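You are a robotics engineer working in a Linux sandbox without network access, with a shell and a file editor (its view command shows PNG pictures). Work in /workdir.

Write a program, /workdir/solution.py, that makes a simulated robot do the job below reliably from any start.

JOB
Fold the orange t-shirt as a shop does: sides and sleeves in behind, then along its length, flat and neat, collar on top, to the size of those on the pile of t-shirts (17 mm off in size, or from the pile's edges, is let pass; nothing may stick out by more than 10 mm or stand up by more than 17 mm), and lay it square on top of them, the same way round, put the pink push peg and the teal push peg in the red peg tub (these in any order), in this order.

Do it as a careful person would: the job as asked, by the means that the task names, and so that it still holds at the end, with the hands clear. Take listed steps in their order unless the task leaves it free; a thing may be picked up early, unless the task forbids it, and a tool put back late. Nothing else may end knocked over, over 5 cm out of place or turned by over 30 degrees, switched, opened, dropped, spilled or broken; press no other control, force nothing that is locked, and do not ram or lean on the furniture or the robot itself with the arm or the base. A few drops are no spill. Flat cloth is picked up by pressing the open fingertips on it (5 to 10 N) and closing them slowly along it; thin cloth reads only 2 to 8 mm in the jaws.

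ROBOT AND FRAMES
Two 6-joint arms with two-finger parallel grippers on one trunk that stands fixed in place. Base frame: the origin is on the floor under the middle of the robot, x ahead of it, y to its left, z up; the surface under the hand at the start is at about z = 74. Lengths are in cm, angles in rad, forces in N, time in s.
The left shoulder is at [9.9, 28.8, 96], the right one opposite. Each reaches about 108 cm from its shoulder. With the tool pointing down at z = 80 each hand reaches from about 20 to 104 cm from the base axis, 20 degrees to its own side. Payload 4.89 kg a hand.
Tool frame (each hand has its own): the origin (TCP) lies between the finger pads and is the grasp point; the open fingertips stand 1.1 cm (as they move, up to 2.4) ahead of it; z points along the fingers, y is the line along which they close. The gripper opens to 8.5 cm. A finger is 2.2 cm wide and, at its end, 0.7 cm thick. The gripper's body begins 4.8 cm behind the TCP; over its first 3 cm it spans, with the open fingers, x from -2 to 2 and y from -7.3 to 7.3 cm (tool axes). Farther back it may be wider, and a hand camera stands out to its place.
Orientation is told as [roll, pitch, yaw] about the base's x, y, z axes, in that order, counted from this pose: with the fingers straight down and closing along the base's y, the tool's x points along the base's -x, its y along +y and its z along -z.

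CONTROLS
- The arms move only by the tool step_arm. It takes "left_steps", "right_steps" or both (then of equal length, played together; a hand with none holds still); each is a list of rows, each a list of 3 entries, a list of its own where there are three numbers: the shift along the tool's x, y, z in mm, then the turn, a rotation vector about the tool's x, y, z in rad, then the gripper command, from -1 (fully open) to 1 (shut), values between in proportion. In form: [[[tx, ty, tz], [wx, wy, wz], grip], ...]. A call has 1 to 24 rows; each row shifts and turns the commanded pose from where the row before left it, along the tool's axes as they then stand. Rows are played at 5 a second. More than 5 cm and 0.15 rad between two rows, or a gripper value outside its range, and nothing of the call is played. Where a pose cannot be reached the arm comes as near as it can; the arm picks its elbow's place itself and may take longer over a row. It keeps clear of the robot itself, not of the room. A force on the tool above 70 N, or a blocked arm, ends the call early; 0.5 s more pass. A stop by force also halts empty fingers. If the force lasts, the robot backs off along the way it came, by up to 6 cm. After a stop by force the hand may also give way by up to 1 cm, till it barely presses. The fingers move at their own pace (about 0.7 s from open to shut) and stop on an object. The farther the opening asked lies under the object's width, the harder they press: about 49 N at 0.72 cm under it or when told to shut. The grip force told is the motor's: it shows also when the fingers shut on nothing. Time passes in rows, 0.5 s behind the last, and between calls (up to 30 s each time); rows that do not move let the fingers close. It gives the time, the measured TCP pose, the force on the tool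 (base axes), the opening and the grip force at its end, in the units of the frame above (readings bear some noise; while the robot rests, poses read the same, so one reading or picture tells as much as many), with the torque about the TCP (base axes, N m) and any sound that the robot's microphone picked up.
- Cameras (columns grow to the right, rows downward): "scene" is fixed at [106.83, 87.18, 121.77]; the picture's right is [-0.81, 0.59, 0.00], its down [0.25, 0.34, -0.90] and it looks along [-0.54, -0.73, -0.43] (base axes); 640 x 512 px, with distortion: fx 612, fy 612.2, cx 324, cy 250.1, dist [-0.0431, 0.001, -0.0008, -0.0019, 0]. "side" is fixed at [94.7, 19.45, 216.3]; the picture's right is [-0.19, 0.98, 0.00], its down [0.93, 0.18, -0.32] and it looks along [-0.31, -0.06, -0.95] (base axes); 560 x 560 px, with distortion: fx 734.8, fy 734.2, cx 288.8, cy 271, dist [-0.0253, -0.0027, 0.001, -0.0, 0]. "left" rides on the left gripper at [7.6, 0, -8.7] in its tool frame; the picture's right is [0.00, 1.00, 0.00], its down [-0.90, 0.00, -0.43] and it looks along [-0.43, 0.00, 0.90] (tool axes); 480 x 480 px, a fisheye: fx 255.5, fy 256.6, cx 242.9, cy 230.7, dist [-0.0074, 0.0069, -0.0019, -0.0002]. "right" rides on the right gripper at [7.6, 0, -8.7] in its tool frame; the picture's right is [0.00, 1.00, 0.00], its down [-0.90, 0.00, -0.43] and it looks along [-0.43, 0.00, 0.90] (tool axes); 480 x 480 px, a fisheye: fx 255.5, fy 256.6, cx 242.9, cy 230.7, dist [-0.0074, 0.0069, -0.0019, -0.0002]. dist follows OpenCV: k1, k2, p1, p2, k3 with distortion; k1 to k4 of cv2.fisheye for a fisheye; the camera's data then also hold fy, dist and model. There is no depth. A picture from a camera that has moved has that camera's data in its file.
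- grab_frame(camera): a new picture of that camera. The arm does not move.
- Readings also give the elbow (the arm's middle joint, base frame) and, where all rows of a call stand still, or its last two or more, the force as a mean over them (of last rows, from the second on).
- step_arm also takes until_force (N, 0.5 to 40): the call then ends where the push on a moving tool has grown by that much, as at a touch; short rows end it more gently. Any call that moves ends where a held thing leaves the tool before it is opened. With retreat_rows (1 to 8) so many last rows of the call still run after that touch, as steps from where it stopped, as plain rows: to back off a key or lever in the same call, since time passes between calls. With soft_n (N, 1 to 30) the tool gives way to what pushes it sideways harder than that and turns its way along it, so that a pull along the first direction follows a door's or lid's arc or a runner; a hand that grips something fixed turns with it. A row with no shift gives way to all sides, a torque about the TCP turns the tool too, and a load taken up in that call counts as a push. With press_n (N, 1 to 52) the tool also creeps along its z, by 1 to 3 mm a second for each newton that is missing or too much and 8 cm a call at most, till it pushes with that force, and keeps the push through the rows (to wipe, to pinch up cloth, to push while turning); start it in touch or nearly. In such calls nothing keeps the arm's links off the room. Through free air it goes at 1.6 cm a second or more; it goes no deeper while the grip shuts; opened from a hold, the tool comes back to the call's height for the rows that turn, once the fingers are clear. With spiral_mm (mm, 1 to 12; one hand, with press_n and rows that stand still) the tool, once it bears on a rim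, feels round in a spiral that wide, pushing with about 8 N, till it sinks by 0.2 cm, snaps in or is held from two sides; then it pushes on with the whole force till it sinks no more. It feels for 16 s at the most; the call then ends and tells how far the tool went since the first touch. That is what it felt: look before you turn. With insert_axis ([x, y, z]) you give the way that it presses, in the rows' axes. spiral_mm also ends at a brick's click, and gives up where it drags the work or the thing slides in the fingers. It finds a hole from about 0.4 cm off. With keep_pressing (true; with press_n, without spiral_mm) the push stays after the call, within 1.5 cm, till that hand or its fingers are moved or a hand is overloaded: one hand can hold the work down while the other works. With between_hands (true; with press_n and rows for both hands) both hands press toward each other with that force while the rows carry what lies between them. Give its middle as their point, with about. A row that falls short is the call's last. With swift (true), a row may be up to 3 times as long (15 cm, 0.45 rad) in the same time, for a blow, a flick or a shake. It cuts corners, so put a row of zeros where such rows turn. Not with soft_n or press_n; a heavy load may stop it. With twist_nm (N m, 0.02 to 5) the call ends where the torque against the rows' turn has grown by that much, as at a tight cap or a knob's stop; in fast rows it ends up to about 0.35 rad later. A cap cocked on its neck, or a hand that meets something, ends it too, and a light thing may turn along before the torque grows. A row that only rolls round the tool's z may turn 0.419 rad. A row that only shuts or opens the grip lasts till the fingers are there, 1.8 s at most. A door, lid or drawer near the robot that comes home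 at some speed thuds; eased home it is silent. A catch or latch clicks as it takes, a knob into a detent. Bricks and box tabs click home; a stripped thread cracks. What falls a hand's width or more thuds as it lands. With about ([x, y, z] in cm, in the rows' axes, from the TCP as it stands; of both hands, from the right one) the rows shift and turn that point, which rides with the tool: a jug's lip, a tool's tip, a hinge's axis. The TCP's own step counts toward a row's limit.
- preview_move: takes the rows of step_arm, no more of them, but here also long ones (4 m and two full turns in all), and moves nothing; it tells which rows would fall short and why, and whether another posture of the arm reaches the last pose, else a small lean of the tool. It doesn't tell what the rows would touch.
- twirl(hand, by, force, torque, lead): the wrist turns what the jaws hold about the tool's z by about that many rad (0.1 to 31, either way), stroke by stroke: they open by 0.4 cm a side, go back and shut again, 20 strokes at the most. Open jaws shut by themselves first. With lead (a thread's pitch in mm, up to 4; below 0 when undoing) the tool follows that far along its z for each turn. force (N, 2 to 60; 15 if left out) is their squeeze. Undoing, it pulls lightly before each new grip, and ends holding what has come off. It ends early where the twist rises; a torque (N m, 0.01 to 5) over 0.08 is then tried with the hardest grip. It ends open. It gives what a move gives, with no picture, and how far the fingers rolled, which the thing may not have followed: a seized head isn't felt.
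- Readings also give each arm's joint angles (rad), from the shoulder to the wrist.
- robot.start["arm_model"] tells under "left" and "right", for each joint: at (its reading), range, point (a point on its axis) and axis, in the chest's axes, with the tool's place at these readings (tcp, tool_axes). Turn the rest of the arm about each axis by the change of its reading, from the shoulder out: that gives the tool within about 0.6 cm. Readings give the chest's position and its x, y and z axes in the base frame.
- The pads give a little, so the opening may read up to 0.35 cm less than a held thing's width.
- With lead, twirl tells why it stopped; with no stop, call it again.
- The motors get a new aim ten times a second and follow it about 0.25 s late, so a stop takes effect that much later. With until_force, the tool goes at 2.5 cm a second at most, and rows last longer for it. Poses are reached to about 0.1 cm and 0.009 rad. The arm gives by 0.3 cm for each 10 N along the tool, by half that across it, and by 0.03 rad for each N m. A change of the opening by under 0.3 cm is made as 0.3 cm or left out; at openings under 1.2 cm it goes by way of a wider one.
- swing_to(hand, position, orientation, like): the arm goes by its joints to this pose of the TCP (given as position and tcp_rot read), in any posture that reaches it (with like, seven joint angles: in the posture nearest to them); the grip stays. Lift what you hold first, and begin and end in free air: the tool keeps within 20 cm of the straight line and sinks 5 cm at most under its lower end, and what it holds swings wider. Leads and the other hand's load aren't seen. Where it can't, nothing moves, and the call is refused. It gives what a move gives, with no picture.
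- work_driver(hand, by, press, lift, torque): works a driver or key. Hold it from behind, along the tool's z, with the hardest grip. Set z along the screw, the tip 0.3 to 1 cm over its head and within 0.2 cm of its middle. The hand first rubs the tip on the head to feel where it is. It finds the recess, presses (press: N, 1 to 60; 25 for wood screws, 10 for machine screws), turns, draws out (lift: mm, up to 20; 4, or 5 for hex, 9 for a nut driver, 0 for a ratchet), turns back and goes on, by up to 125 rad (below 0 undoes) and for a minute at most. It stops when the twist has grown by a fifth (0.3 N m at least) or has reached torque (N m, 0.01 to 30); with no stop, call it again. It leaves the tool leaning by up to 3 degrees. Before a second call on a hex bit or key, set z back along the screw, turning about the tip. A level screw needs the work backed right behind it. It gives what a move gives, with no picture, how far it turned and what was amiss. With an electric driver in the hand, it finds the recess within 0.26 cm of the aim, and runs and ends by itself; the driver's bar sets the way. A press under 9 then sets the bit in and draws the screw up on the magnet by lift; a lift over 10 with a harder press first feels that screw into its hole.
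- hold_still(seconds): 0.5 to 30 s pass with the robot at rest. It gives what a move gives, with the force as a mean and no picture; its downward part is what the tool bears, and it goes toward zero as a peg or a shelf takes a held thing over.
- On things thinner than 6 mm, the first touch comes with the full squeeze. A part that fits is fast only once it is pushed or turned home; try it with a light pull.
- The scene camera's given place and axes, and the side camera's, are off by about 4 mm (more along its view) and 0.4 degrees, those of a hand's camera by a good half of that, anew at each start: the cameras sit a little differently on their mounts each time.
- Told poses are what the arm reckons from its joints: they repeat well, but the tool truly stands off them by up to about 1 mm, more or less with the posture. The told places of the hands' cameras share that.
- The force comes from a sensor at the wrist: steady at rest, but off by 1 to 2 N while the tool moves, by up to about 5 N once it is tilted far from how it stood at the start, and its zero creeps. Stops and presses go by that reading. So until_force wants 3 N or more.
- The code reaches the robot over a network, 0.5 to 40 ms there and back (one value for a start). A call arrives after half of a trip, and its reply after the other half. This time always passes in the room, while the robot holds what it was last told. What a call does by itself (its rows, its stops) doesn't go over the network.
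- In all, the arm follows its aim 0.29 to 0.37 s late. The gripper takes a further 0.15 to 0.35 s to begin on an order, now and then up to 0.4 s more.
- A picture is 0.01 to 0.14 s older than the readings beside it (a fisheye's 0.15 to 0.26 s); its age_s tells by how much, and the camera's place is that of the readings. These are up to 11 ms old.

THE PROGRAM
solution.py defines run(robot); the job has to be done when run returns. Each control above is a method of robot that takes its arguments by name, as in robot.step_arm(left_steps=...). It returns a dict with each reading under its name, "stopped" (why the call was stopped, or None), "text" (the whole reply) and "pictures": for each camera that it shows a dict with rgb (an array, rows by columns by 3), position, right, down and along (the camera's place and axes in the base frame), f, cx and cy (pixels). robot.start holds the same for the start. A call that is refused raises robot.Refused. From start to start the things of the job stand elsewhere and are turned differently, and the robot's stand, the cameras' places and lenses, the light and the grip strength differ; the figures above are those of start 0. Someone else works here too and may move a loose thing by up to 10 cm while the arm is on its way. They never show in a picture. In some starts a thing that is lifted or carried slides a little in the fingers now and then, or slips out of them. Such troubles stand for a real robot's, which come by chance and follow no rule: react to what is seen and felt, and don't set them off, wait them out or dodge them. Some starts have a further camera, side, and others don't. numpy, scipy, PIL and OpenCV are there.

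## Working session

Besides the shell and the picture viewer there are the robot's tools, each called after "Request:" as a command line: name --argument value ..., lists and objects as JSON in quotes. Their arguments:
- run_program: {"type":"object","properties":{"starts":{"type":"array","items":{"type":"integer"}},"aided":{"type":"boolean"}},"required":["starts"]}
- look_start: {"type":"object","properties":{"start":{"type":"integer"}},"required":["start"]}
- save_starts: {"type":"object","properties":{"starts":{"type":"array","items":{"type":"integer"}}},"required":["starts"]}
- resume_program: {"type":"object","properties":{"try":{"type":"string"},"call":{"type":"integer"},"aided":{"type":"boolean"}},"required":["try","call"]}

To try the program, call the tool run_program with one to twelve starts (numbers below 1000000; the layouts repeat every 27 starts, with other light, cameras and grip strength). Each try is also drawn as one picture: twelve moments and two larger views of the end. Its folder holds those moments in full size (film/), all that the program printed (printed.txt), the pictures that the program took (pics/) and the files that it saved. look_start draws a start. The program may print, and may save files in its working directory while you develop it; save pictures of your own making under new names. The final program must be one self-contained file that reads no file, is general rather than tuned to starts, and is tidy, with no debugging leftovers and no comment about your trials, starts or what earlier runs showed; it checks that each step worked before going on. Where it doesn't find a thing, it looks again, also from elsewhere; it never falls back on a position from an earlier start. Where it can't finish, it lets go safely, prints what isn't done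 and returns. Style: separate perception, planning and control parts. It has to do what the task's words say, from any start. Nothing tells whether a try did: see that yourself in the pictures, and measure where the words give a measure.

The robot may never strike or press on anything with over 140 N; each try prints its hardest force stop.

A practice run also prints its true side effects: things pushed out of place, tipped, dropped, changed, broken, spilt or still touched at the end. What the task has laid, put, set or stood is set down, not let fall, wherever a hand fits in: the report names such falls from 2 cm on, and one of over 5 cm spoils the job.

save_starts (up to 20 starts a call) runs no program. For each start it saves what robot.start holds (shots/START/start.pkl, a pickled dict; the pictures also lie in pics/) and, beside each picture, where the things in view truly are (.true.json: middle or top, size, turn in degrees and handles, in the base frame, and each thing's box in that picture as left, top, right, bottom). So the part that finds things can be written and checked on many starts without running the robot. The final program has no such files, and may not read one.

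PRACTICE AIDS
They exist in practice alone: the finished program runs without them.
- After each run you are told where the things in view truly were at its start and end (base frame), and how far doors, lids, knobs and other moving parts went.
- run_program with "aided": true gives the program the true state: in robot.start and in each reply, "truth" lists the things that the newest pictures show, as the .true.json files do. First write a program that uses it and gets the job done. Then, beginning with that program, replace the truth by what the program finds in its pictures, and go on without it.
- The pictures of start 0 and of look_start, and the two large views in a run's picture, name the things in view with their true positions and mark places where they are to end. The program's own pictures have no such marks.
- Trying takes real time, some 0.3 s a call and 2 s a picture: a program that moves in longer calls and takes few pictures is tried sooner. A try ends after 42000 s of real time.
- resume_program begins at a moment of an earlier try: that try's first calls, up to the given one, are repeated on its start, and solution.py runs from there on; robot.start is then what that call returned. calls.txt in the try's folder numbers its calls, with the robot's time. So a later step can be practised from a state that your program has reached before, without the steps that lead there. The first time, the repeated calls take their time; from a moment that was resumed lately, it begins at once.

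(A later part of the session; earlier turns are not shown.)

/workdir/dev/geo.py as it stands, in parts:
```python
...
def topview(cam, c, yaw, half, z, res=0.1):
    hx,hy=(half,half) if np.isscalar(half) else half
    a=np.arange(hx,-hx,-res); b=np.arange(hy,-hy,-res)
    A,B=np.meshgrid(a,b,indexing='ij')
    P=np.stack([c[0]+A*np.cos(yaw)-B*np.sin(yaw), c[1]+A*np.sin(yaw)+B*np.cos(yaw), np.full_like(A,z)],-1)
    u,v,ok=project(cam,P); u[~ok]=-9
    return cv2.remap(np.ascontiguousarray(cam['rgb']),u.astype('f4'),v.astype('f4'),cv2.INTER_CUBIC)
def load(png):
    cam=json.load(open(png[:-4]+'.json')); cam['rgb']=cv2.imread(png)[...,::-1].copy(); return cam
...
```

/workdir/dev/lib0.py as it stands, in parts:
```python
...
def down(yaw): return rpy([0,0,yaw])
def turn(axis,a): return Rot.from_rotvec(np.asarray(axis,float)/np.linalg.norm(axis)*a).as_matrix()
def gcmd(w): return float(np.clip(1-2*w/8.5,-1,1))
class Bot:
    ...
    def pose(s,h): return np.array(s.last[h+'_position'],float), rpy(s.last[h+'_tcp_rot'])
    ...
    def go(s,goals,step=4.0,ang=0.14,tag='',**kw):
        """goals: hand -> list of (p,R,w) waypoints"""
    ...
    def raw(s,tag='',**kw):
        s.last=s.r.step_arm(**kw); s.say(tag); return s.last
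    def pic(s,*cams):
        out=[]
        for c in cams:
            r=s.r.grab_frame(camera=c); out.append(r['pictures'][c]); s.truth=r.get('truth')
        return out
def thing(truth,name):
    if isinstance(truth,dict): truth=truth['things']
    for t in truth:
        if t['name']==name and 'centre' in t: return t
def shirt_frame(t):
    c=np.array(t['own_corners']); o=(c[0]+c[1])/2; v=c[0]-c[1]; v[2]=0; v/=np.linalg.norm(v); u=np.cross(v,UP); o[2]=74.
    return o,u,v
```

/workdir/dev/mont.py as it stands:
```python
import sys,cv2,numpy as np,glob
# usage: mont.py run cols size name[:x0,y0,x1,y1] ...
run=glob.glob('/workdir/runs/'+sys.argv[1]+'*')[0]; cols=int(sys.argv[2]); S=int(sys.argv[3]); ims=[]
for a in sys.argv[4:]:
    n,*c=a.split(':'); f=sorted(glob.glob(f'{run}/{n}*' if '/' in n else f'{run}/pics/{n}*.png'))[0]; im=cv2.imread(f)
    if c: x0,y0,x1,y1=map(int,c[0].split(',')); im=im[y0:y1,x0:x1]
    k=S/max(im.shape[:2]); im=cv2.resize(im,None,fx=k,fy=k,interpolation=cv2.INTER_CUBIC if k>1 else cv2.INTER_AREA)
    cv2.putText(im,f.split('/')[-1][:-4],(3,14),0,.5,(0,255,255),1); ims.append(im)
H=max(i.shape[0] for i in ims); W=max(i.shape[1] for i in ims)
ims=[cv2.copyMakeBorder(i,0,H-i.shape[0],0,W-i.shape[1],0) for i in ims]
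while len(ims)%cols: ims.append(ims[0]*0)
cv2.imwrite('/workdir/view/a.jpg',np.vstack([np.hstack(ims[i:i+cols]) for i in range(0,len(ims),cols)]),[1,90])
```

View /workdir/view/a.jpg

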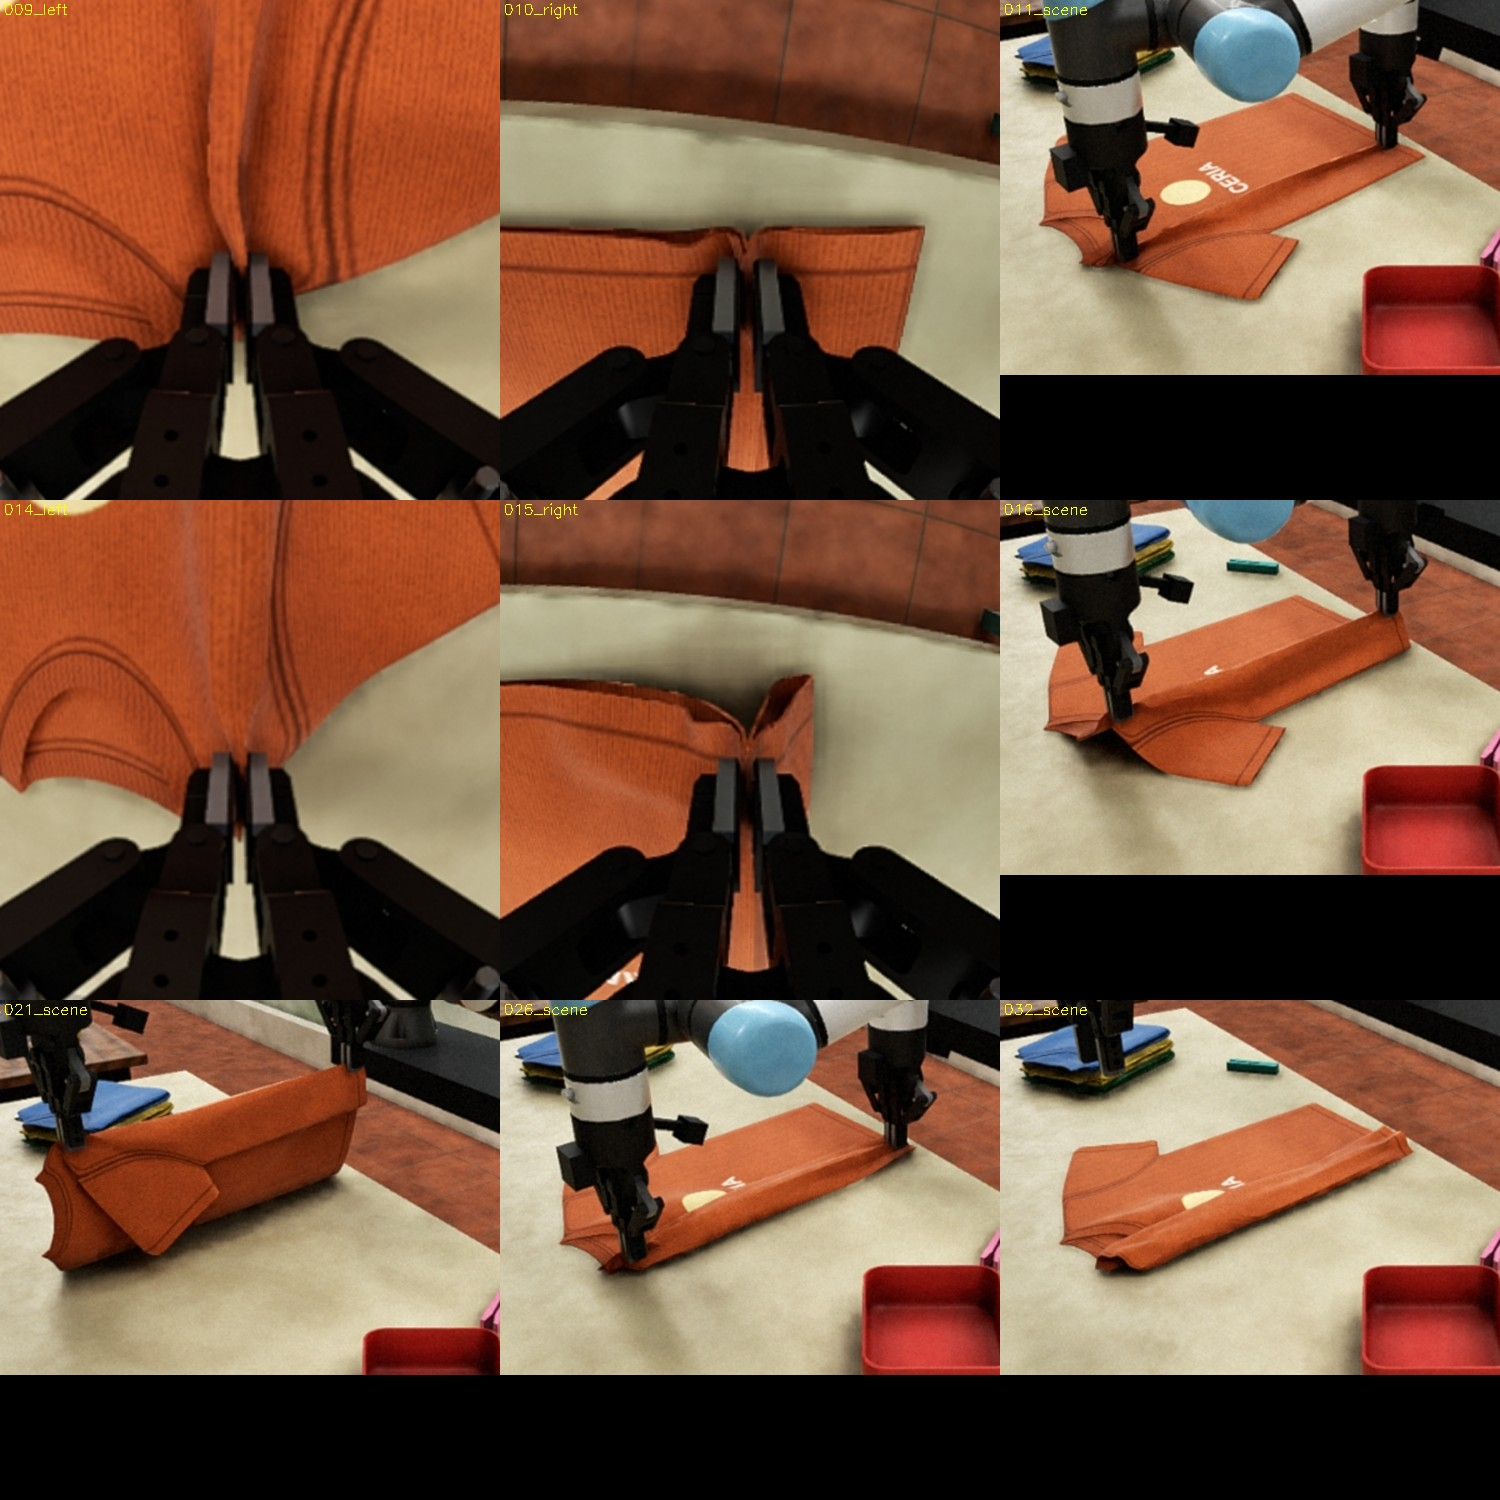

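```bash
cd /workdir; cat >> dev/lib0.py <<'EOF'
SIDE={'left':1,'right':-1}; TIP=2.4
def stretch(h,p,R):
    W=p-24.2*R[:,2]-np.array([6,42*SIDE[h],96.]); d=np.hypot(*W[:2]); rho=np.sqrt(max(d*d-13.4**2,1))
    a=np.arctan2(W[1],W[0])+SIDE[h]*np.arcsin(13.4/d); e=np.array([np.cos(a),np.sin(a),0])
    t=np.arctan2(R[:,2]@e,-R[2,2])
    return np.hypot(rho-10*np.cos(t),W[2]-10*np.sin(t))
def tip(p,R,w): return (p-TIP*R[:,2],R,w)
EOF
cat > dev/layouts.py <<'EOF'
import json,glob,pickle,numpy as np
def layout(i):
    d={}
    for f in glob.glob(f'/workdir/shots/{i}/pics/*.true.json'):
        for t in json.load(open(f))['things']:
            if 'centre' in t: d[t['name']]=t
    return d
EOF
python3 -c "
import sys; sys.path.insert(0,'dev')
from lib0 import *; from layouts import *; import geo
for i in range(27):
    L=layout(i); o,u,v=shirt_frame(L['orange t-shirt']); yaw=np.arctan2(u[1],u[0]); P=lambda a,c,z:o+a*u+c*v+z*UP
    s=pickle.load(open(f'shots/{i}/start.pkl','rb'))
    cam=s['pictures']['right']; im=geo.topview(cam,(50,cam['position'][1]),0,(20,3),74,.1).astype(float).mean(1); g=im[:,1]; k=np.argmax(g[::-1]>0.5*(g[-30:].mean()+g.max()))
    out=[]
    for h,sg in SIDE.items():
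        for pts in ([(sg*9.2,0,0)],[(sg*-6,17,0)],[(sg*-6,17,.6)]):
          for pit in range(0,70,2):
            if all(stretch(h,*tip(P(40,c,z),turn(u,-sg*r)@turn(v,-np.radians(pit))@down(yaw),0)[:2])<80.5 for c,z,r in pts): break
          out.append(pit)
    b=L.get('folded blue t-shirt'); pl=''
    if b: pl=(b['centre'][:2],b['yaw']+90,round(np.hypot(b['centre'][0]-6,b['centre'][1]-42)))
    print(i,'hem',o[:2].round(0),'yaw %.0f'%np.degrees(yaw),'edge %.1f'%(30+k*.1),'pitch',out,pl)
"
```

```text
0 hem [50.  2.] yaw 7 edge 46.1 pitch [0, 12, 0, 6, 26, 10] 
1 hem [60. -7.] yaw 9 edge 55.7 pitch [18, 68, 28, 20, 36, 24] ([83.4, -40.8], -8.0, 113)
2 hem [ 46. -16.] yaw 4 edge 40.6 pitch [0, 38, 6, 0, 0, 0] 
3 hem [56.  2.] yaw 7 edge 50.6 pitch [2, 26, 6, 18, 42, 24] ([78.6, -32.0], -19.0, 104)
4 hem [ 62. -13.] yaw 10 edge 50.5 pitch [30, 68, 68, 22, 34, 26] ([83.0, -45.6], -15.0, 117)
5 hem [46.  2.] yaw 7 edge 41.3 pitch [0, 4, 0, 0, 18, 2] ([65.6, -40.3], 30.0, 102)
6 hem [ 47. -17.] yaw 13 edge 40.8 pitch [0, 34, 0, 0, 0, 0] ([66.5, -48.8], 10.0, 109)
7 hem [50. -8.] yaw 10 edge 41.0 pitch [0, 24, 0, 0, 14, 2] ([72.8, -46.8], 20.0, 111)
8 hem [56.  2.] yaw 7 edge 50.8 pitch [2, 26, 6, 18, 42, 24] ([87.2, -34.3], 7.0, 111)
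9 hem [58. -4.] yaw 9 edge 51.0 pitch [12, 46, 18, 22, 38, 26] 
10 hem [57.  5.] yaw -1 edge 50.9 pitch [10, 30, 14, 20, 54, 26] 
11 hem [ 54. -15.] yaw 10 edge 46.0 pitch [10, 68, 18, 2, 14, 6] ([71.8, -52.4], -5.0, 115)
12 hem [49. 10.] yaw 5 edge 45.7 pitch [0, 6, 0, 12, 40, 16] 
13 hem [51. -3.] yaw 7 edge 45.9 pitch [0, 22, 0, 4, 20, 6] ([76.8, -43.2], 31.0, 111)
14 hem [52.  4.] yaw 7 edge 45.9 pitch [0, 16, 0, 12, 34, 16] 
15 hem [51.  2.] yaw 7 edge 45.7 pitch [0, 14, 0, 8, 28, 12] 
16 hem [57. 10.] yaw 6 edge 50.7 pitch [2, 22, 4, 32, 68, 46] ([79.4, -33.8], -18.0, 106)
17 hem [61.  7.] yaw 7 edge 55.6 pitch [10, 34, 14, 44, 68, 68] ([73.8, -36.4], -2.0, 104)
18 hem [51. -8.] yaw 7 edge 46.0 pitch [0, 30, 2, 0, 14, 2] ([69.5, -47.5], 8.0, 110)
19 hem [55. -3.] yaw 11 edge 46.1 pitch [0, 30, 4, 16, 32, 20] 
20 hem [57.  3.] yaw 4 edge 45.9 pitch [6, 30, 10, 20, 44, 26] ([70.1, -34.0], -1.0, 99)
21 hem [44. -1.] yaw 8 edge 41.1 pitch [0, 4, 0, 0, 12, 0] ([70.5, -43.4], -20.0, 107)
22 hem [57. -3.] yaw 2 edge 50.8 pitch [16, 44, 20, 14, 34, 18] ([81.7, -39.7], 16.0, 111)
23 hem [51. 10.] yaw 5 edge 45.6 pitch [0, 10, 0, 16, 48, 22] 
24 hem [ 60. -10.] yaw 9 edge 50.5 pitch [22, 68, 34, 18, 32, 22] 
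25 hem [48. -2.] yaw 9 edge 40.6 pitch [0, 12, 0, 0, 18, 4] ([68.7, -42.5], -3.0, 105)
26 hem [ 48. -15.] yaw 4 edge 42.5 pitch [4, 40, 8, 0, 2, 0] ([68.1, -55.5], 13.0, 116)
```

```bash
cd /workdir; cat > dev/fold0.py <<'EOF'
OTHER={'left':'right','right':'left'}
def pinch(b,hands,w0,shift=None,force=7,n=6):
    Z=[[0,0,0],[0,0,0]]
    b.raw('press',**{h+'_steps':[Z+[gcmd(w0)]]*5 for h in hands},press_n=force)
    ws=list(np.linspace(w0,1.4,n)[1:])+[0.35,0,0]; rows={}
    for h in hands:
        R=b.pose(h)[1]; prev=w0; rr=[]
        for w in ws:
            d=(shift[h] if shift else np.zeros(3))*(prev-max(w,.35))/(w0-.35); prev=max(w,.35)
            rr.append([(R.T@d*10+[0.02,0,0]).tolist(),[0,0,0],gcmd(w if w>1 else 0)])
        rows[h+'_steps']=rr; b.w[h]=0
    b.raw('pinch',**rows,press_n=force)
def side_fold(b,o,u,v,h,a=9.75,w0=3.5,roll=.6,nroll=.6,pitch=0,H=16.5,D=14,over=.7,uf=40,un=2,pics=('scene','side')):
    sg=SIDE[h]; yaw=np.arctan2(u[1],u[0]); n=OTHER[h]; t0=time.time()
    P=lambda a_,c,z:o+a_*u+sg*c*v+z*UP
    def both(c,z,r,w):
        return {h:tip(P(uf,c,z+1.1*np.sin(pitch)),turn(u,-sg*r*roll)@turn(v,-pitch)@down(yaw),w),n:tip(P(un,c,z),turn(u,-sg*r*nroll)@down(yaw),w)}
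    def seq(l): 
        l=[both(*x) for x in l]; return {k:[x[k] for x in l] for k in l[0]}
    b.go(seq([(a,12,0,w0),(a,.6,0,w0)]),tag='above')
    s=(w0-.35)/2
    pinch(b,[h,n],w0,{k:-sg*v*s for k in SIDE}); b.pic('left','right',*pics); print('T',time.time()-t0)
    c=a-s
    b.go(seq([(c-.1*D,.3*H,.3,0),(c-.3*D,.6*H,.6,0),(c-.62*D,.86*H,1,0),(c-D,H,1,0)]),step=2.6,tag='lift'); b.pic(*pics); print('T',time.time()-t0)
    b.go(seq([(c-.62*D,.8*H,1,0),(c-.3*D,.5*H,1,0),(c-.08*D,.22*H,1,0),(c+over,1.3,1,0)]),step=2.,tag='lay'); b.pic('left','right',*pics); print('T',time.time()-t0)
    b.go(seq([(c+over,1.4,1,2),(c+over+.05,1.45,1,2),(c+over+.1,1.5,1,2),(c+over+2,4,1,2)]),step=1.5,tag='open'); b.pic('left','right',*pics)
    b.go(seq([(c+over+2,22,0,8.5)]),step=4.5,tag='up'); b.pic('left','right',*pics); print('T',time.time()-t0)
    print(thing(b.truth,'orange t-shirt'))
def frame_from_side(t,sg):
    c=np.array(t['own_corners']); hem,sl=(c[0],c[3]) if sg>0 else (c[1],c[2])
    d=sl-hem; yaw=np.arctan2(d[1],d[0])-sg*np.arctan2(8.6,34.7)
    u=np.array([np.cos(yaw),np.sin(yaw),0]); v=np.cross(UP,u); o=hem-sg*16.65*v; o[2]=74
    return o,u,v
EOF
cat > dev/e2.py <<'EOF'
def run(robot):
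    b=Bot(robot)
    o,u,v=shirt_frame(thing(robot.start['truth'],'orange t-shirt'))
    A=o[0]<50.2
    kw=dict(roll=.6,nroll=.5) if A else dict(roll=.3,nroll=0,w0=2.6)
    side_fold(b,o,u,v,'left',pitch=0 if A else .2,**kw)
    o,u,v=frame_from_side(thing(b.truth,'orange t-shirt'),-1); print(o,u)
    side_fold(b,o,u,v,'right',pitch=.25 if A else .5,**kw)
EOF
cat dev/lib0.py dev/fold0.py dev/e2.py > solution.py
```

```text
(no output)
```

Request:
run_program --starts '[0,15]' --aided true

```text
start 0: the program ran to its end; ended at 32 s after 51 calls; force stops 0; side effects: none; picture: runs/004_start0/film.png
truly, at the start (base frame, cm): orange t-shirt middle [72.7, 5.3, 74.2], its own corners (two of the hem, then the upper outer ends) [[47.7, 19.0, 74.2], [51.7, -14.0, 74.2], [87.1, -18.4, 74.3], [81.1, 31.7, 74.3]], the middle of its top edge [92.8, 7.7, 74.2], 100% lying open; pink push peg middle [55.0, 38.9, 74.8], turned 28.0 degrees; red peg tub top [71.6, 47.3, 74.4], turned -126.0 degrees; teal push peg middle [51.9, -24.8, 74.8], turned -50.0 degrees; red peg tub middle [71.6, 47.3, 76.5], turned -126.0 degrees
truly, at the end (base frame, cm): orange t-shirt middle [73.1, 3.4, 74.5], its own corners (two of the hem, then the upper outer ends) [[49.4, 8.5, 74.2], [51.8, -13.3, 74.2], [87.3, -17.6, 74.2], [83.9, 4.9, 74.1]], the middle of its top edge [92.7, 8.5, 74.2], 82% lying open; pink push peg middle [55.0, 38.9, 74.8], turned 28.0 degrees; red peg tub top [71.6, 47.3, 74.4], turned -126.0 degrees; teal push peg middle [51.9, -24.8, 74.8], turned -50.0 degrees; red peg tub middle [71.6, 47.3, 76.5], turned -126.0 degrees
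 | l [87.89, 19.39, 80.01] [-0.595, -0.003, 0.128] F[-0.5, -0.2, 1.6] w2.04 g0 | r [50.2, 14.64, 80.07] [-0.501, -0.003, 0.124] F[0.2, -0.2, -1.4] w2.01 g0
up t=19.5  | l [88.11, 18.22, 98.41] [-0.005, 0.0, 0.122] F[-0.2, 0.2, 0.4] w8.53 g0 | r [50.47, 13.55, 98.42] [0.0, 0.002, 0.122] F[-0.4, 0.1, -0.5] w8.53 g0
T 343.31132102012634
{'name': 'orange t-shirt', 'centre': [73.1, 3.4, 74.5], 'corners': [[87.3, -17.6, 74.2], [90.0, 17.4, 75.8], [49.0, 13.6, 75.1], [51.8, -13.3, 74.2]], 'top_z': 76.6, 'own_corners': [[49.4, 8.5, 74.2], [51.8, -13.3, 74.2], [87.3, -17.6, 74.2], [83.9, 4.9, 74.1]], 'lies_open': 0.82, 'neck': [92.7, 8.5, 74.2]}
[49.76706136  3.22542467 74.        ] [0.992518   0.12209842 0.        ]
above t=20.8 stopped in row 4 (left hand): the arm was blocked (arm near the other arm); the commanded pose is now the measured one | l [82.66, 14.37, 96.81] [-0.004, -0.004, 0.117] F[0.1, -0.4, -0.4] w6.66 g0 | r [56.66, 11.13, 96.82] [0.0, -0.032, 0.122] F[-0.7, 0.1, -0.5] w6.66 g0
press t=23.1  | l [82.87, 14.55, 95.44] [-0.004, -0.004, 0.117] F[0.1, 0.0, 0.3] w3.47 g0 | r [56.47, 11.28, 95.56] [0.0, -0.032, 0.122] F[0.1, 0.4, 0.2] w3.47 g0
pinch t=25.4  | l [82.69, 16.11, 93.77] [-0.004, -0.004, 0.117] F[0.4, 0.0, 0.0] w0.00 g40 | r [56.35, 12.77, 93.92] [-0.002, -0.029, 0.122] F[-0.2, 0.1, 0.3] w0.00 g39
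T 18.625088214874268
lift t=26.8  | l [78.63, 13.46, 92.11] [0.016, -0.002, 0.117] F[0.5, 0.1, 0.4] w0.00 g40 | r [61.74, 10.93, 91.9] [0.028, -0.063, 0.12] F[-0.2, 0.4, 0.2] w0.00 g39
T 25.3475501537323
lay t=27.4 stopped in row 1 (left hand): the arm was blocked (arm near the other arm); the commanded pose is now the measured one | l [78.62, 13.47, 92.12] [0.016, -0.002, 0.117] F[0.3, 0.0, 0.6] w0.00 g40 | r [61.71, 10.94, 91.94] [0.028, -0.066, 0.121] F[-0.5, 0.5, 0.0] w0.00 g39
T 32.19891881942749
open t=30.4  | l [78.54, 13.21, 93.27] [0.016, -0.002, 0.117] F[0.0, -0.4, -0.5] w2.01 g0 | r [62.95, 10.34, 91.71] [0.05, -0.075, 0.119] F[-0.5, 0.2, -0.3] w2.01 g0
up t=32.0  | l [78.71, 13.19, 93.36] [0.028, 0.036, 0.138] F[11.3, -3.8, 1.9] w2.79 g0 | r [66.1, 8.88, 92.52] [0.028, -0.127, 0.135] F[-12.9, 3.4, -1.6] w2.79 g0
T 51.30004620552063
{'name': 'orange t-shirt', 'centre': [73.1, 3.4, 74.5], 'corners': [[87.3, -17.6, 74.2], [90.0, 17.4, 75.8], [49.0, 13.6, 75.1], [51.8, -13.3, 74.2]], 'top_z': 76.6, 'own_corners': [[49.4, 8.5, 74.2], [51.8, -13.3, 74.2], [87.3, -17.6, 74.2], [83.9, 4.9, 74.1]], 'lies_open': 0.82, 'neck': [92.7, 8.5, 74.2]}

start 15: the program ran to its end; ended at 26 s after 50 calls; force stops 0; side effects: none; picture: runs/004_start15/film.png
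truly, at the start (base frame, cm): orange t-shirt middle [73.6, 5.1, 74.2], its own corners (two of the hem, then the upper outer ends) [[48.6, 18.8, 74.2], [52.6, -14.3, 74.2], [88.1, -18.6, 74.3], [81.9, 31.5, 74.3]], the middle of its top edge [93.7, 7.5, 74.2], 100% lying open; pink push peg middle [61.6, 30.7, 74.8], turned -121.0 degrees; red peg tub top [80.1, 47.1, 74.4], turned -94.0 degrees; teal push peg middle [53.8, -20.4, 74.8], turned 40.0 degrees; red peg tub middle [80.1, 47.1, 76.5], turned -94.0 degrees
truly, at the end (base frame, cm): orange t-shirt middle [73.8, 3.3, 74.5], its own corners (two of the hem, then the upper outer ends) [[50.1, 8.5, 74.2], [52.4, -13.3, 74.2], [87.9, -17.8, 74.2], [84.6, 4.0, 74.1]], the middle of its top edge [93.5, 8.3, 74.2], 82% lying open; pink push peg middle [61.6, 30.7, 74.8], turned -121.0 degrees; red peg tub top [80.1, 47.1, 74.4], turned -94.0 degrees; teal push peg middle [53.8, -20.4, 74.8], turned 40.0 degrees; red peg tub middle [80.1, 47.1, 76.5], turned -94.0 degrees
.2, 0.4] w8.51 g0 | r [51.35, 13.79, 98.44] [-0.005, 0.004, 0.117] F[0.3, -0.4, -0.7] w8.47 g0
T 423.8470547199249
{'name': 'orange t-shirt', 'centre': [73.8, 3.3, 74.5], 'corners': [[87.9, -17.8, 74.2], [91.0, 17.5, 75.8], [49.7, 13.1, 74.3], [52.4, -13.3, 74.2]], 'top_z': 76.2, 'own_corners': [[50.1, 8.5, 74.2], [52.4, -13.3, 74.2], [87.9, -17.8, 74.2], [84.6, 4.0, 74.1]], 'lies_open': 0.82, 'neck': [93.5, 8.3, 74.2]}
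[50.45878436  3.2364501  74.        ] [0.99318019 0.11658953 0.        ]
above t=18.6  | l [80.22, 12.49, 96.22] [-0.005, -0.159, 0.122] F[0.7, 0.1, 0.5] w6.93 g0 | r [61.19, 9.76, 95.86] [0.002, -0.119, 0.117] F[0.2, -0.9, -0.4] w6.95 g0
press t=20.8  | l [80.38, 12.5, 95.3] [-0.007, -0.154, 0.122] F[0.3, -0.5, 1.0] w2.64 g0 | r [61.35, 9.76, 94.55] [0.002, -0.122, 0.117] F[0.2, 0.1, -0.4] w2.55 g0
pinch t=23.1  | l [80.45, 13.65, 93.98] [0.002, -0.152, 0.122] F[0.2, -0.2, 1.0] w0.00 g40 | r [61.42, 10.93, 92.58] [0.0, -0.122, 0.117] F[-0.1, 0.3, -0.1] w0.00 g43
T 17.86174488067627
lift t=23.8 stopped in row 1 (left hand): the arm was blocked (arm near the other arm); the commanded pose is now the measured one | l [80.45, 13.64, 94.0] [0.0, -0.152, 0.122] F[0.3, -0.4, 0.9] w0.00 g40 | r [61.42, 10.92, 92.58] [0.0, -0.122, 0.117] F[0.2, 0.1, 0.0] w0.00 g43
T 21.870769500732422
lay t=24.5 stopped in row 1 (left hand): the arm was blocked (arm near the other arm); the commanded pose is now the measured one | l [80.45, 13.64, 94.0] [0.0, -0.152, 0.122] F[0.1, -0.3, 0.8] w0.00 g40 | r [61.42, 10.92, 92.58] [0.0, -0.122, 0.117] F[0.4, 0.0, -0.2] w0.00 g42
T 28.071449279785156
open t=25.2 stopped in row 1 (left hand): the arm was blocked (arm near the other arm); the commanded pose is now the measured one | l [80.45, 13.64, 94.0] [0.0, -0.152, 0.122] F[-0.1, -0.4, 0.9] w0.00 g40 | r [61.42, 10.92, 92.57] [0.0, -0.122, 0.117] F[0.0, 0.2, 0.0] w0.00 g43
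up t=25.9 stopped in row 1 (left hand): the arm was blocked (arm near the other arm); the commanded pose is now the measured one | l [80.45, 13.64, 94.0] [0.0, -0.152, 0.122] F[-0.1, -0.2, 1.0] w0.53 g0 | r [61.42, 10.92, 92.58] [0.0, -0.122, 0.117] F[0.2, 0.0, 0.1] w0.92 g0
T 39.594674587249756
{'name': 'orange t-shirt', 'centre': [73.8, 3.3, 74.5], 'corners': [[87.9, -17.8, 74.2], [91.0, 17.5, 75.8], [49.7, 13.1, 74.3], [52.4, -13.3, 74.2]], 'top_z': 76.2, 'own_corners': [[50.1, 8.5, 74.2], [52.4, -13.3, 74.2], [87.9, -17.8, 74.2], [84.6, 4.0, 74.1]], 'lies_open': 0.82, 'neck': [93.5, 8.3, 74.2]}
```

```bash
cd /workdir; ls runs
```

```text
003_start0
004_start0
004_start15
```

```bash
cd /workdir; grep -v '^{' runs/004_start0/printed.txt | head -12 | cut -c1-200; grep -v '^{' runs/004_start15/printed.txt | head -12| cut -c1-200; ls runs/004_start0/pics/*.png | xargs -n1 basename | head -24 | tr '\n' ' '; python3 dev/mont.py 004_start0 3 480 009:20,100,420,400 014:20,150,420,450 019:20,150,420,450 024:20,150,420,450 025:120,230,400,530 022:60,60,400,400; cp view/a.jpg view/b.jpg;  python3 dev/mont.py 004_start15 3 480 009 014 019 024 025 022:60,60,400,400
```

```text
above t=3.8  | l [88.23, 17.01, 77.03] [0.002, 0.002, 0.12] F[0.5, -0.1, 0.4] w3.54 g0 | r [50.53, 12.45, 76.96] [-0.003, -0.003, 0.122] F[-0.2, 0.2, 0.4] w3.54 g0
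press t=5.5  | l [88.24, 16.98, 76.53] [0.0, -0.002, 0.12] F[-2.4, 0.2, 8.1] w3.54 g0 | r [50.49, 12.43, 76.54] [-0.002, -0.007, 0.122] F[0.2, 0.5, 6.7] w3.57 g0
pinch t=8.4  | l [88.45, 15.49, 76.65] [0.0, -0.003, 0.12] F[-0.3, 1.6, 6.1] w0.31 g49 | r [50.73, 10.9, 76.68] [0.004, -0.001, 0.122] F[0.5, 2.5, 6.6] w0.44 g10
T 115.56272649765015
lift t=11.4  | l [89.98, 2.83, 92.16] [-0.601, 0.003, 0.119] F[-1.2, -0.2, 1.3] w0.31 g49 | r [52.22, -1.94, 92.32] [-0.505, 0.002, 0.124] F[0.5, 0.2, -1.7] w0.41 g9
T 217.19190669059753
lay t=14.8  | l [88.15, 17.51, 77.24] [-0.602, 0.003, 0.119] F[-0.5, -0.4, 1.6] w0.31 g48 | r [50.54, 12.8, 77.4] [-0.501, -0.003, 0.115] F[0.4, 0.2, -1.0] w0.41 g8
T 294.9513692855835
open t=16.8  | l [87.89, 19.39, 80.01] [-0.595, -0.003, 0.128] F[-0.5, -0.2, 1.6] w2.04 g0 | r [50.2, 14.64, 80.07] [-0.501, -0.003, 0.124] F[0.2, -0.2, -1.4] w2.01 g0
up t=19.5  | l [88.11, 18.22, 98.41] [-0.005, 0.0, 0.122] F[-0.2, 0.2, 0.4] w8.53 g0 | r [50.47, 13.55, 98.42] [0.0, 0.002, 0.122] F[-0.4, 0.1, -0.5] w8.53 g0
T 343.31132102012634
[49.76706136  3.22542467 74.        ] [0.992518   0.12209842 0.        ]
above t=3.3  | l [88.72, 16.68, 77.27] [-0.002, -0.199, 0.12] F[0.2, 0.2, 0.8] w2.64 g0 | r [51.41, 12.22, 76.96] [-0.002, -0.004, 0.115] F[0.2, 0.1, -0.6] w2.64 g0
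press t=5.0  | l [88.86, 16.75, 76.77] [-0.002, -0.199, 0.12] F[-1.0, 0.2, 5.8] w2.64 g1 | r [51.43, 12.23, 76.64] [0.0, -0.004, 0.115] F[-1.1, -1.5, 7.4] w2.64 g0
pinch t=7.2  | l [89.01, 15.68, 76.81] [0.0, -0.206, 0.119] F[-0.1, 1.9, 7.8] w0.40 g6 | r [51.57, 11.25, 76.72] [0.007, -0.005, 0.117] F[0.7, 2.1, 6.4] w0.33 g55
T 93.62346529960632
lift t=10.2  | l [90.49, 2.34, 92.52] [-0.307, -0.183, 0.185] F[0.7, -1.3, 0.0] w0.29 g56 | r [53.34, -2.88, 92.65] [-0.009, 0.003, 0.124] F[0.6, 0.1, -0.7] w0.33 g56
T 240.1484203338623
lay t=13.5  | l [88.68, 17.03, 77.84] [-0.303, -0.192, 0.176] F[0.6, -1.4, 1.0] w0.29 g55 | r [51.42, 11.79, 77.74] [0.005, 0.0, 0.122] F[0.5, -0.2, 0.1] w0.33 g55
T 383.36870193481445
open t=15.5  | l [88.44, 18.87, 80.45] [-0.303, -0.192, 0.176] F[0.5, -1.1, 0.3] w2.00 g0 | r [51.2, 13.73, 80.37] [-0.004, -0.002, 0.122] F[0.2, 0.2, -0.2] w2.00 g0
up t=17.2  | l [88.43, 18.31, 98.54] [0.0, -0.203, 0.122] F[0.2, -0.2, 0.4] w8.51 g0 | r [51.35, 13.79, 98.44] [-0.005, 0.004, 0.117] F[0.3, -0.4, -0.7] w8.47 g0
T 423.8470547199249
[50.45878436  3.2364501  74.        ] [0.99318019 0.11658953 0.        ]
000_left.png 000_right.png 000_scene.png 000_side.png 005_left.png 006_right.png 007_scene.png 008_side.png 010_scene.png 011_side.png 013_left.png 014_right.png 015_scene.png 016_side.png 018_left.png 019_right.png 020_scene.png 021_side.png 023_left.png 024_right.png 025_scene.png 026_side.png 031_left.png 032_right.png xargs: basename: terminated by signal 13
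Traceback (most recent call last):
  File "/workdir/dev/mont.py", line 5, in <module>
    n,*c=a.split(':'); f=sorted(glob.glob(f'{run}/{n}*' if '/' in n else f'{run}/pics/{n}*.png'))[0]; im=cv2.imread(f)
                         ~~~~~~~~~~~~~~~~~~~~~~~~~~~~~~~~~~~~~~~~~~~~~~~~~~~~~~~~~~~~~~~~~~~~~~~~^^^
IndexError: list index out of range
Traceback (most recent call last):
  File "/workdir/dev/mont.py", line 5, in <module>
    n,*c=a.split(':'); f=sorted(glob.glob(f'{run}/{n}*' if '/' in n else f'{run}/pics/{n}*.png'))[0]; im=cv2.imread(f)
                         ~~~~~~~~~~~~~~~~~~~~~~~~~~~~~~~~~~~~~~~~~~~~~~~~~~~~~~~~~~~~~~~~~~~~~~~~^^^
IndexError: list index out of range
```

View /workdir/view/b.jpg

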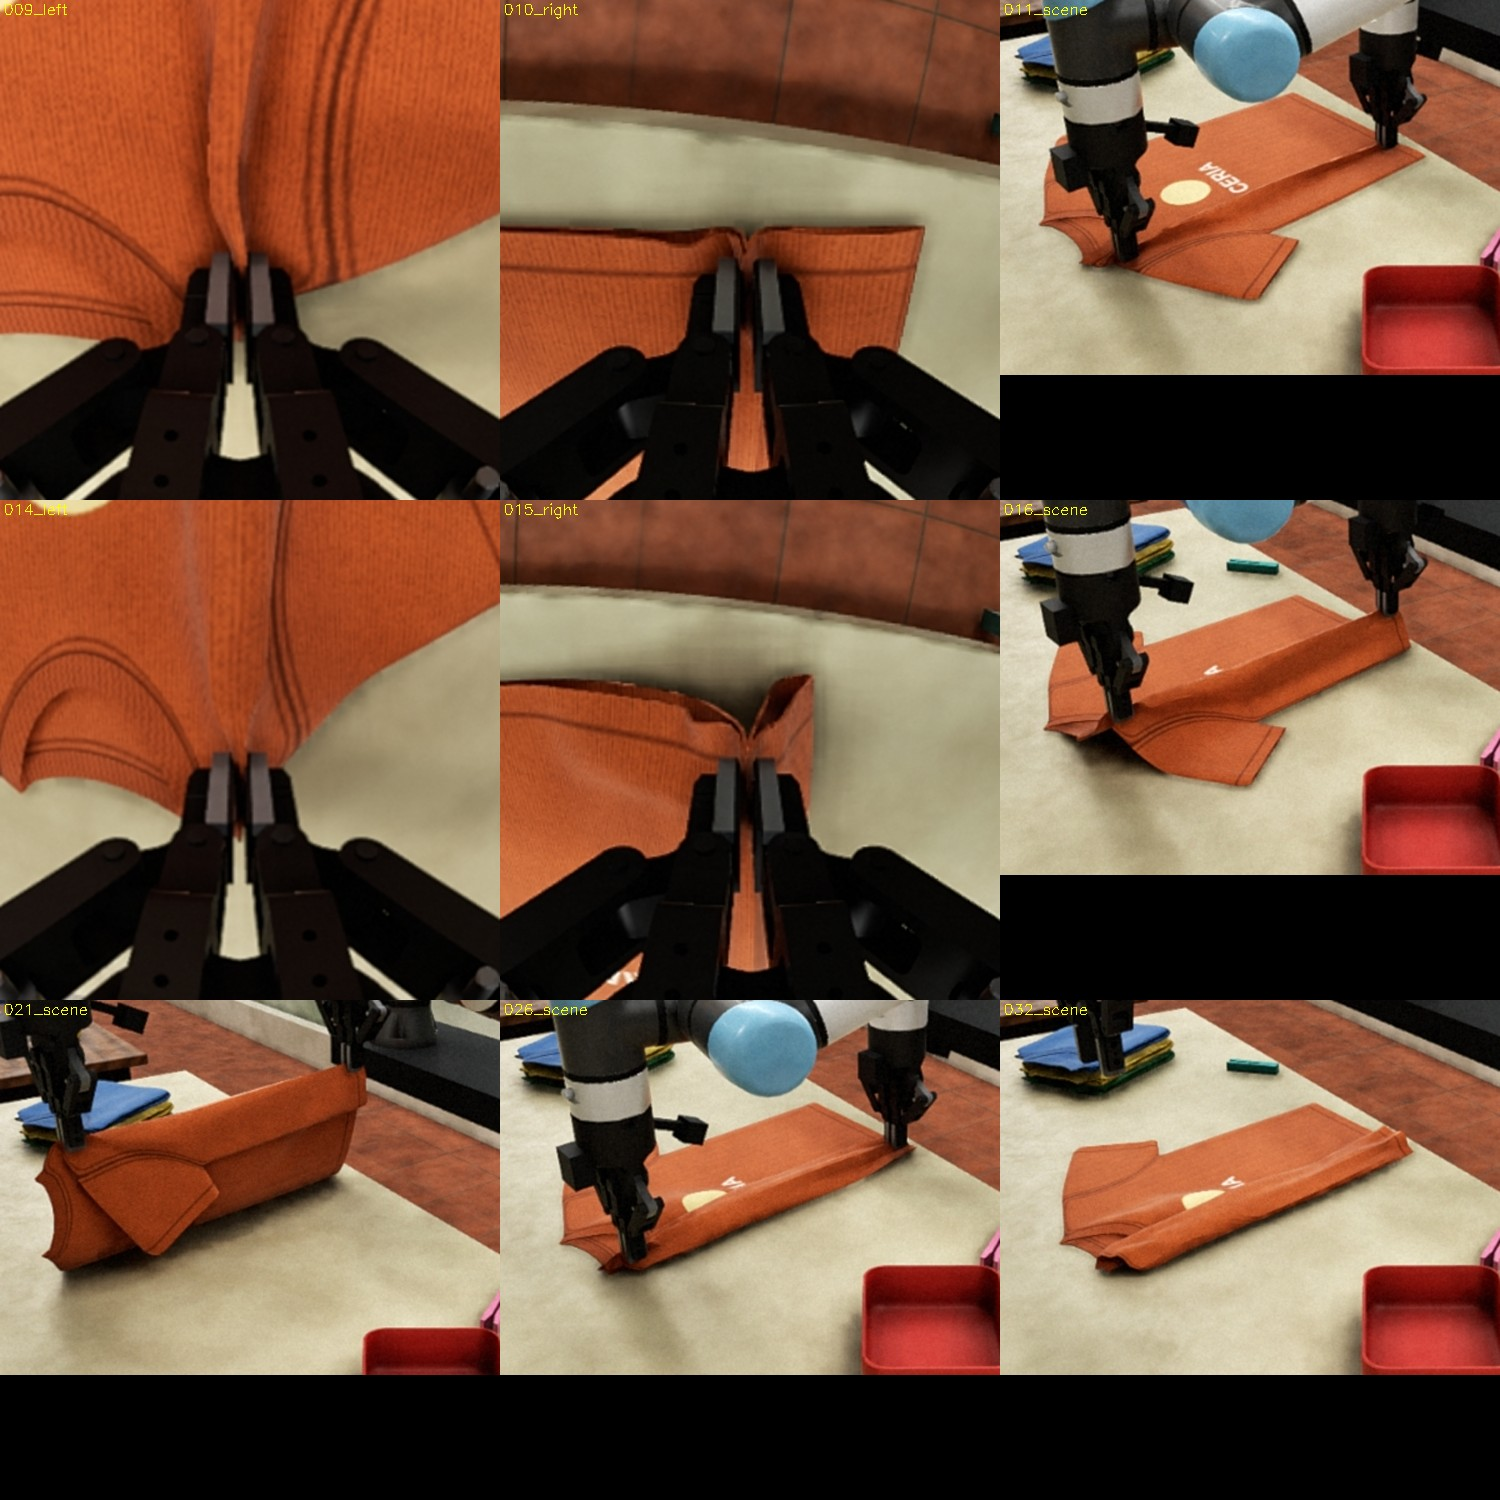

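```bash
cd /workdir; rm view/*.jpg; python3 dev/mont.py 004_start0 4 360 010:20,100,420,400 015:20,150,420,450 020:20,150,420,450 025:20,150,420,450 013:90,90,390,390 014:90,90,390,390 018:60,60,400,400 023:60,60,400,400; cp view/a.jpg view/b.jpg;  python3 dev/mont.py 004_start15 4 360 010:200,60,600,400 015:200,100,600,400 025:200,100,600,400 023:60,60,400,400; python3 -c "
import cv2,numpy as np
cv2.imwrite('view/a.jpg',np.vstack([cv2.imread('view/b.jpg'),cv2.imread('view/a.jpg')]))"
```

```text
(no output)
```

View /workdir/view/a.jpg

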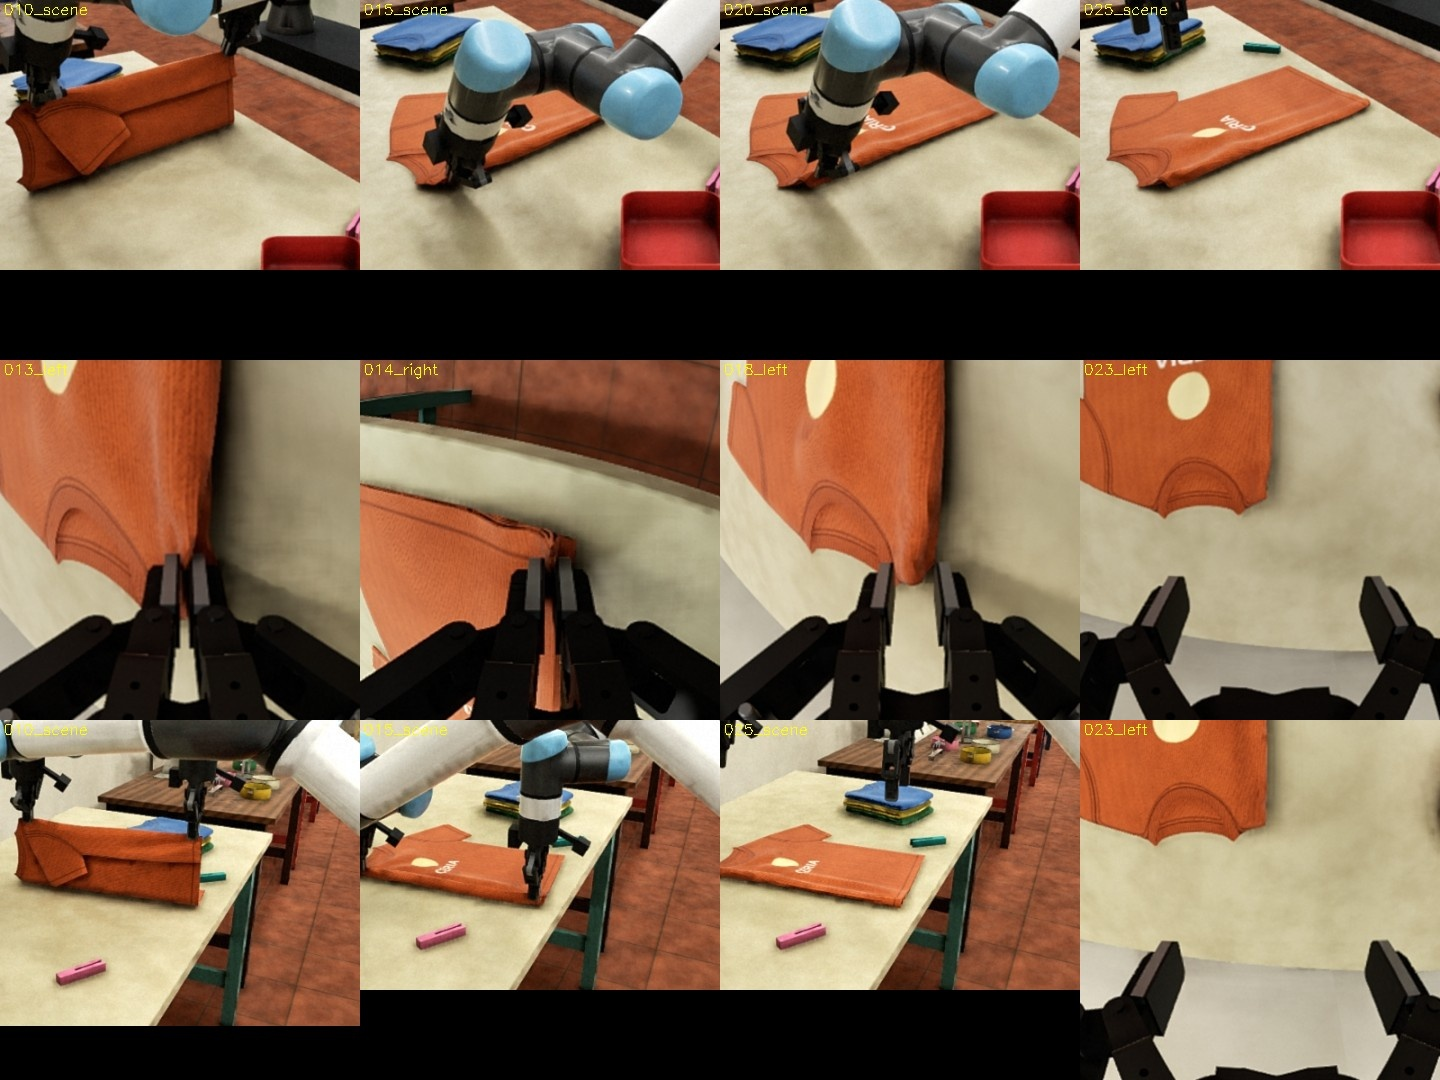

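```bash
cd /workdir; cat > dev/e3.py <<'EOF'
def prev(b,goals):
    rows={}
    for h,path in goals.items():
        p,R=b.pose(h); out=[]
        for q,Q,w in path:
            out.append([(R.T@(q-p)*10).tolist(),Rot.from_matrix(R.T@Q).as_rotvec().tolist(),gcmd(w)]); p,R=q,Q
        rows[h+'_steps']=out
    try: r=b.r.preview_move(**rows); return r
    except b.r.Refused as e: return {'text':'REFUSED '+str(e)}
def run(robot):
    b=Bot(robot); X=np.array([1.,0,0]); Y=np.array([0,1.,0]); first=True
    for gap in(6.3,):
      for lean in(0,.2,.4):
       for cam in (1,-1):
        for x,z,r in((68,75,0),(68,98,.6),(42,75.5,.6),(42,75.5,.3)):
            g={h:[tip(np.array([x,s*(gap+12),z+3.]),turn(Y,-r)@turn(X,-s*lean)@down(-cam*s*np.pi/2),0),tip(np.array([x,s*gap,z]),turn(Y,-r)@turn(X,-s*lean)@down(-cam*s*np.pi/2),0)] for h,s in SIDE.items()}
            o=prev(b,g)
            if first: print(o); first=False
            print(gap,lean,cam,x,z,r,'|',o['text'][:260].replace('\n',' '))
    b.go({'left':(np.array([55,45,105.]),None,8.5)})
    for x in (40,):
      for y in(10,-15):
        for t in(.8,1.05):
          for cam in(1,-1):
            R=turn(Y,-t)@down(cam*np.pi/2)
            o=prev(b,{'right':[tip(np.array([x,y,90.]),R,4),tip(np.array([x,y,75.]),R,4)]}); print(x,y,t,cam,'|',o['text'][:260].replace('\n',' '))
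EOF
cat dev/lib0.py dev/e3.py > solution.py
```

```text
(no output)
```

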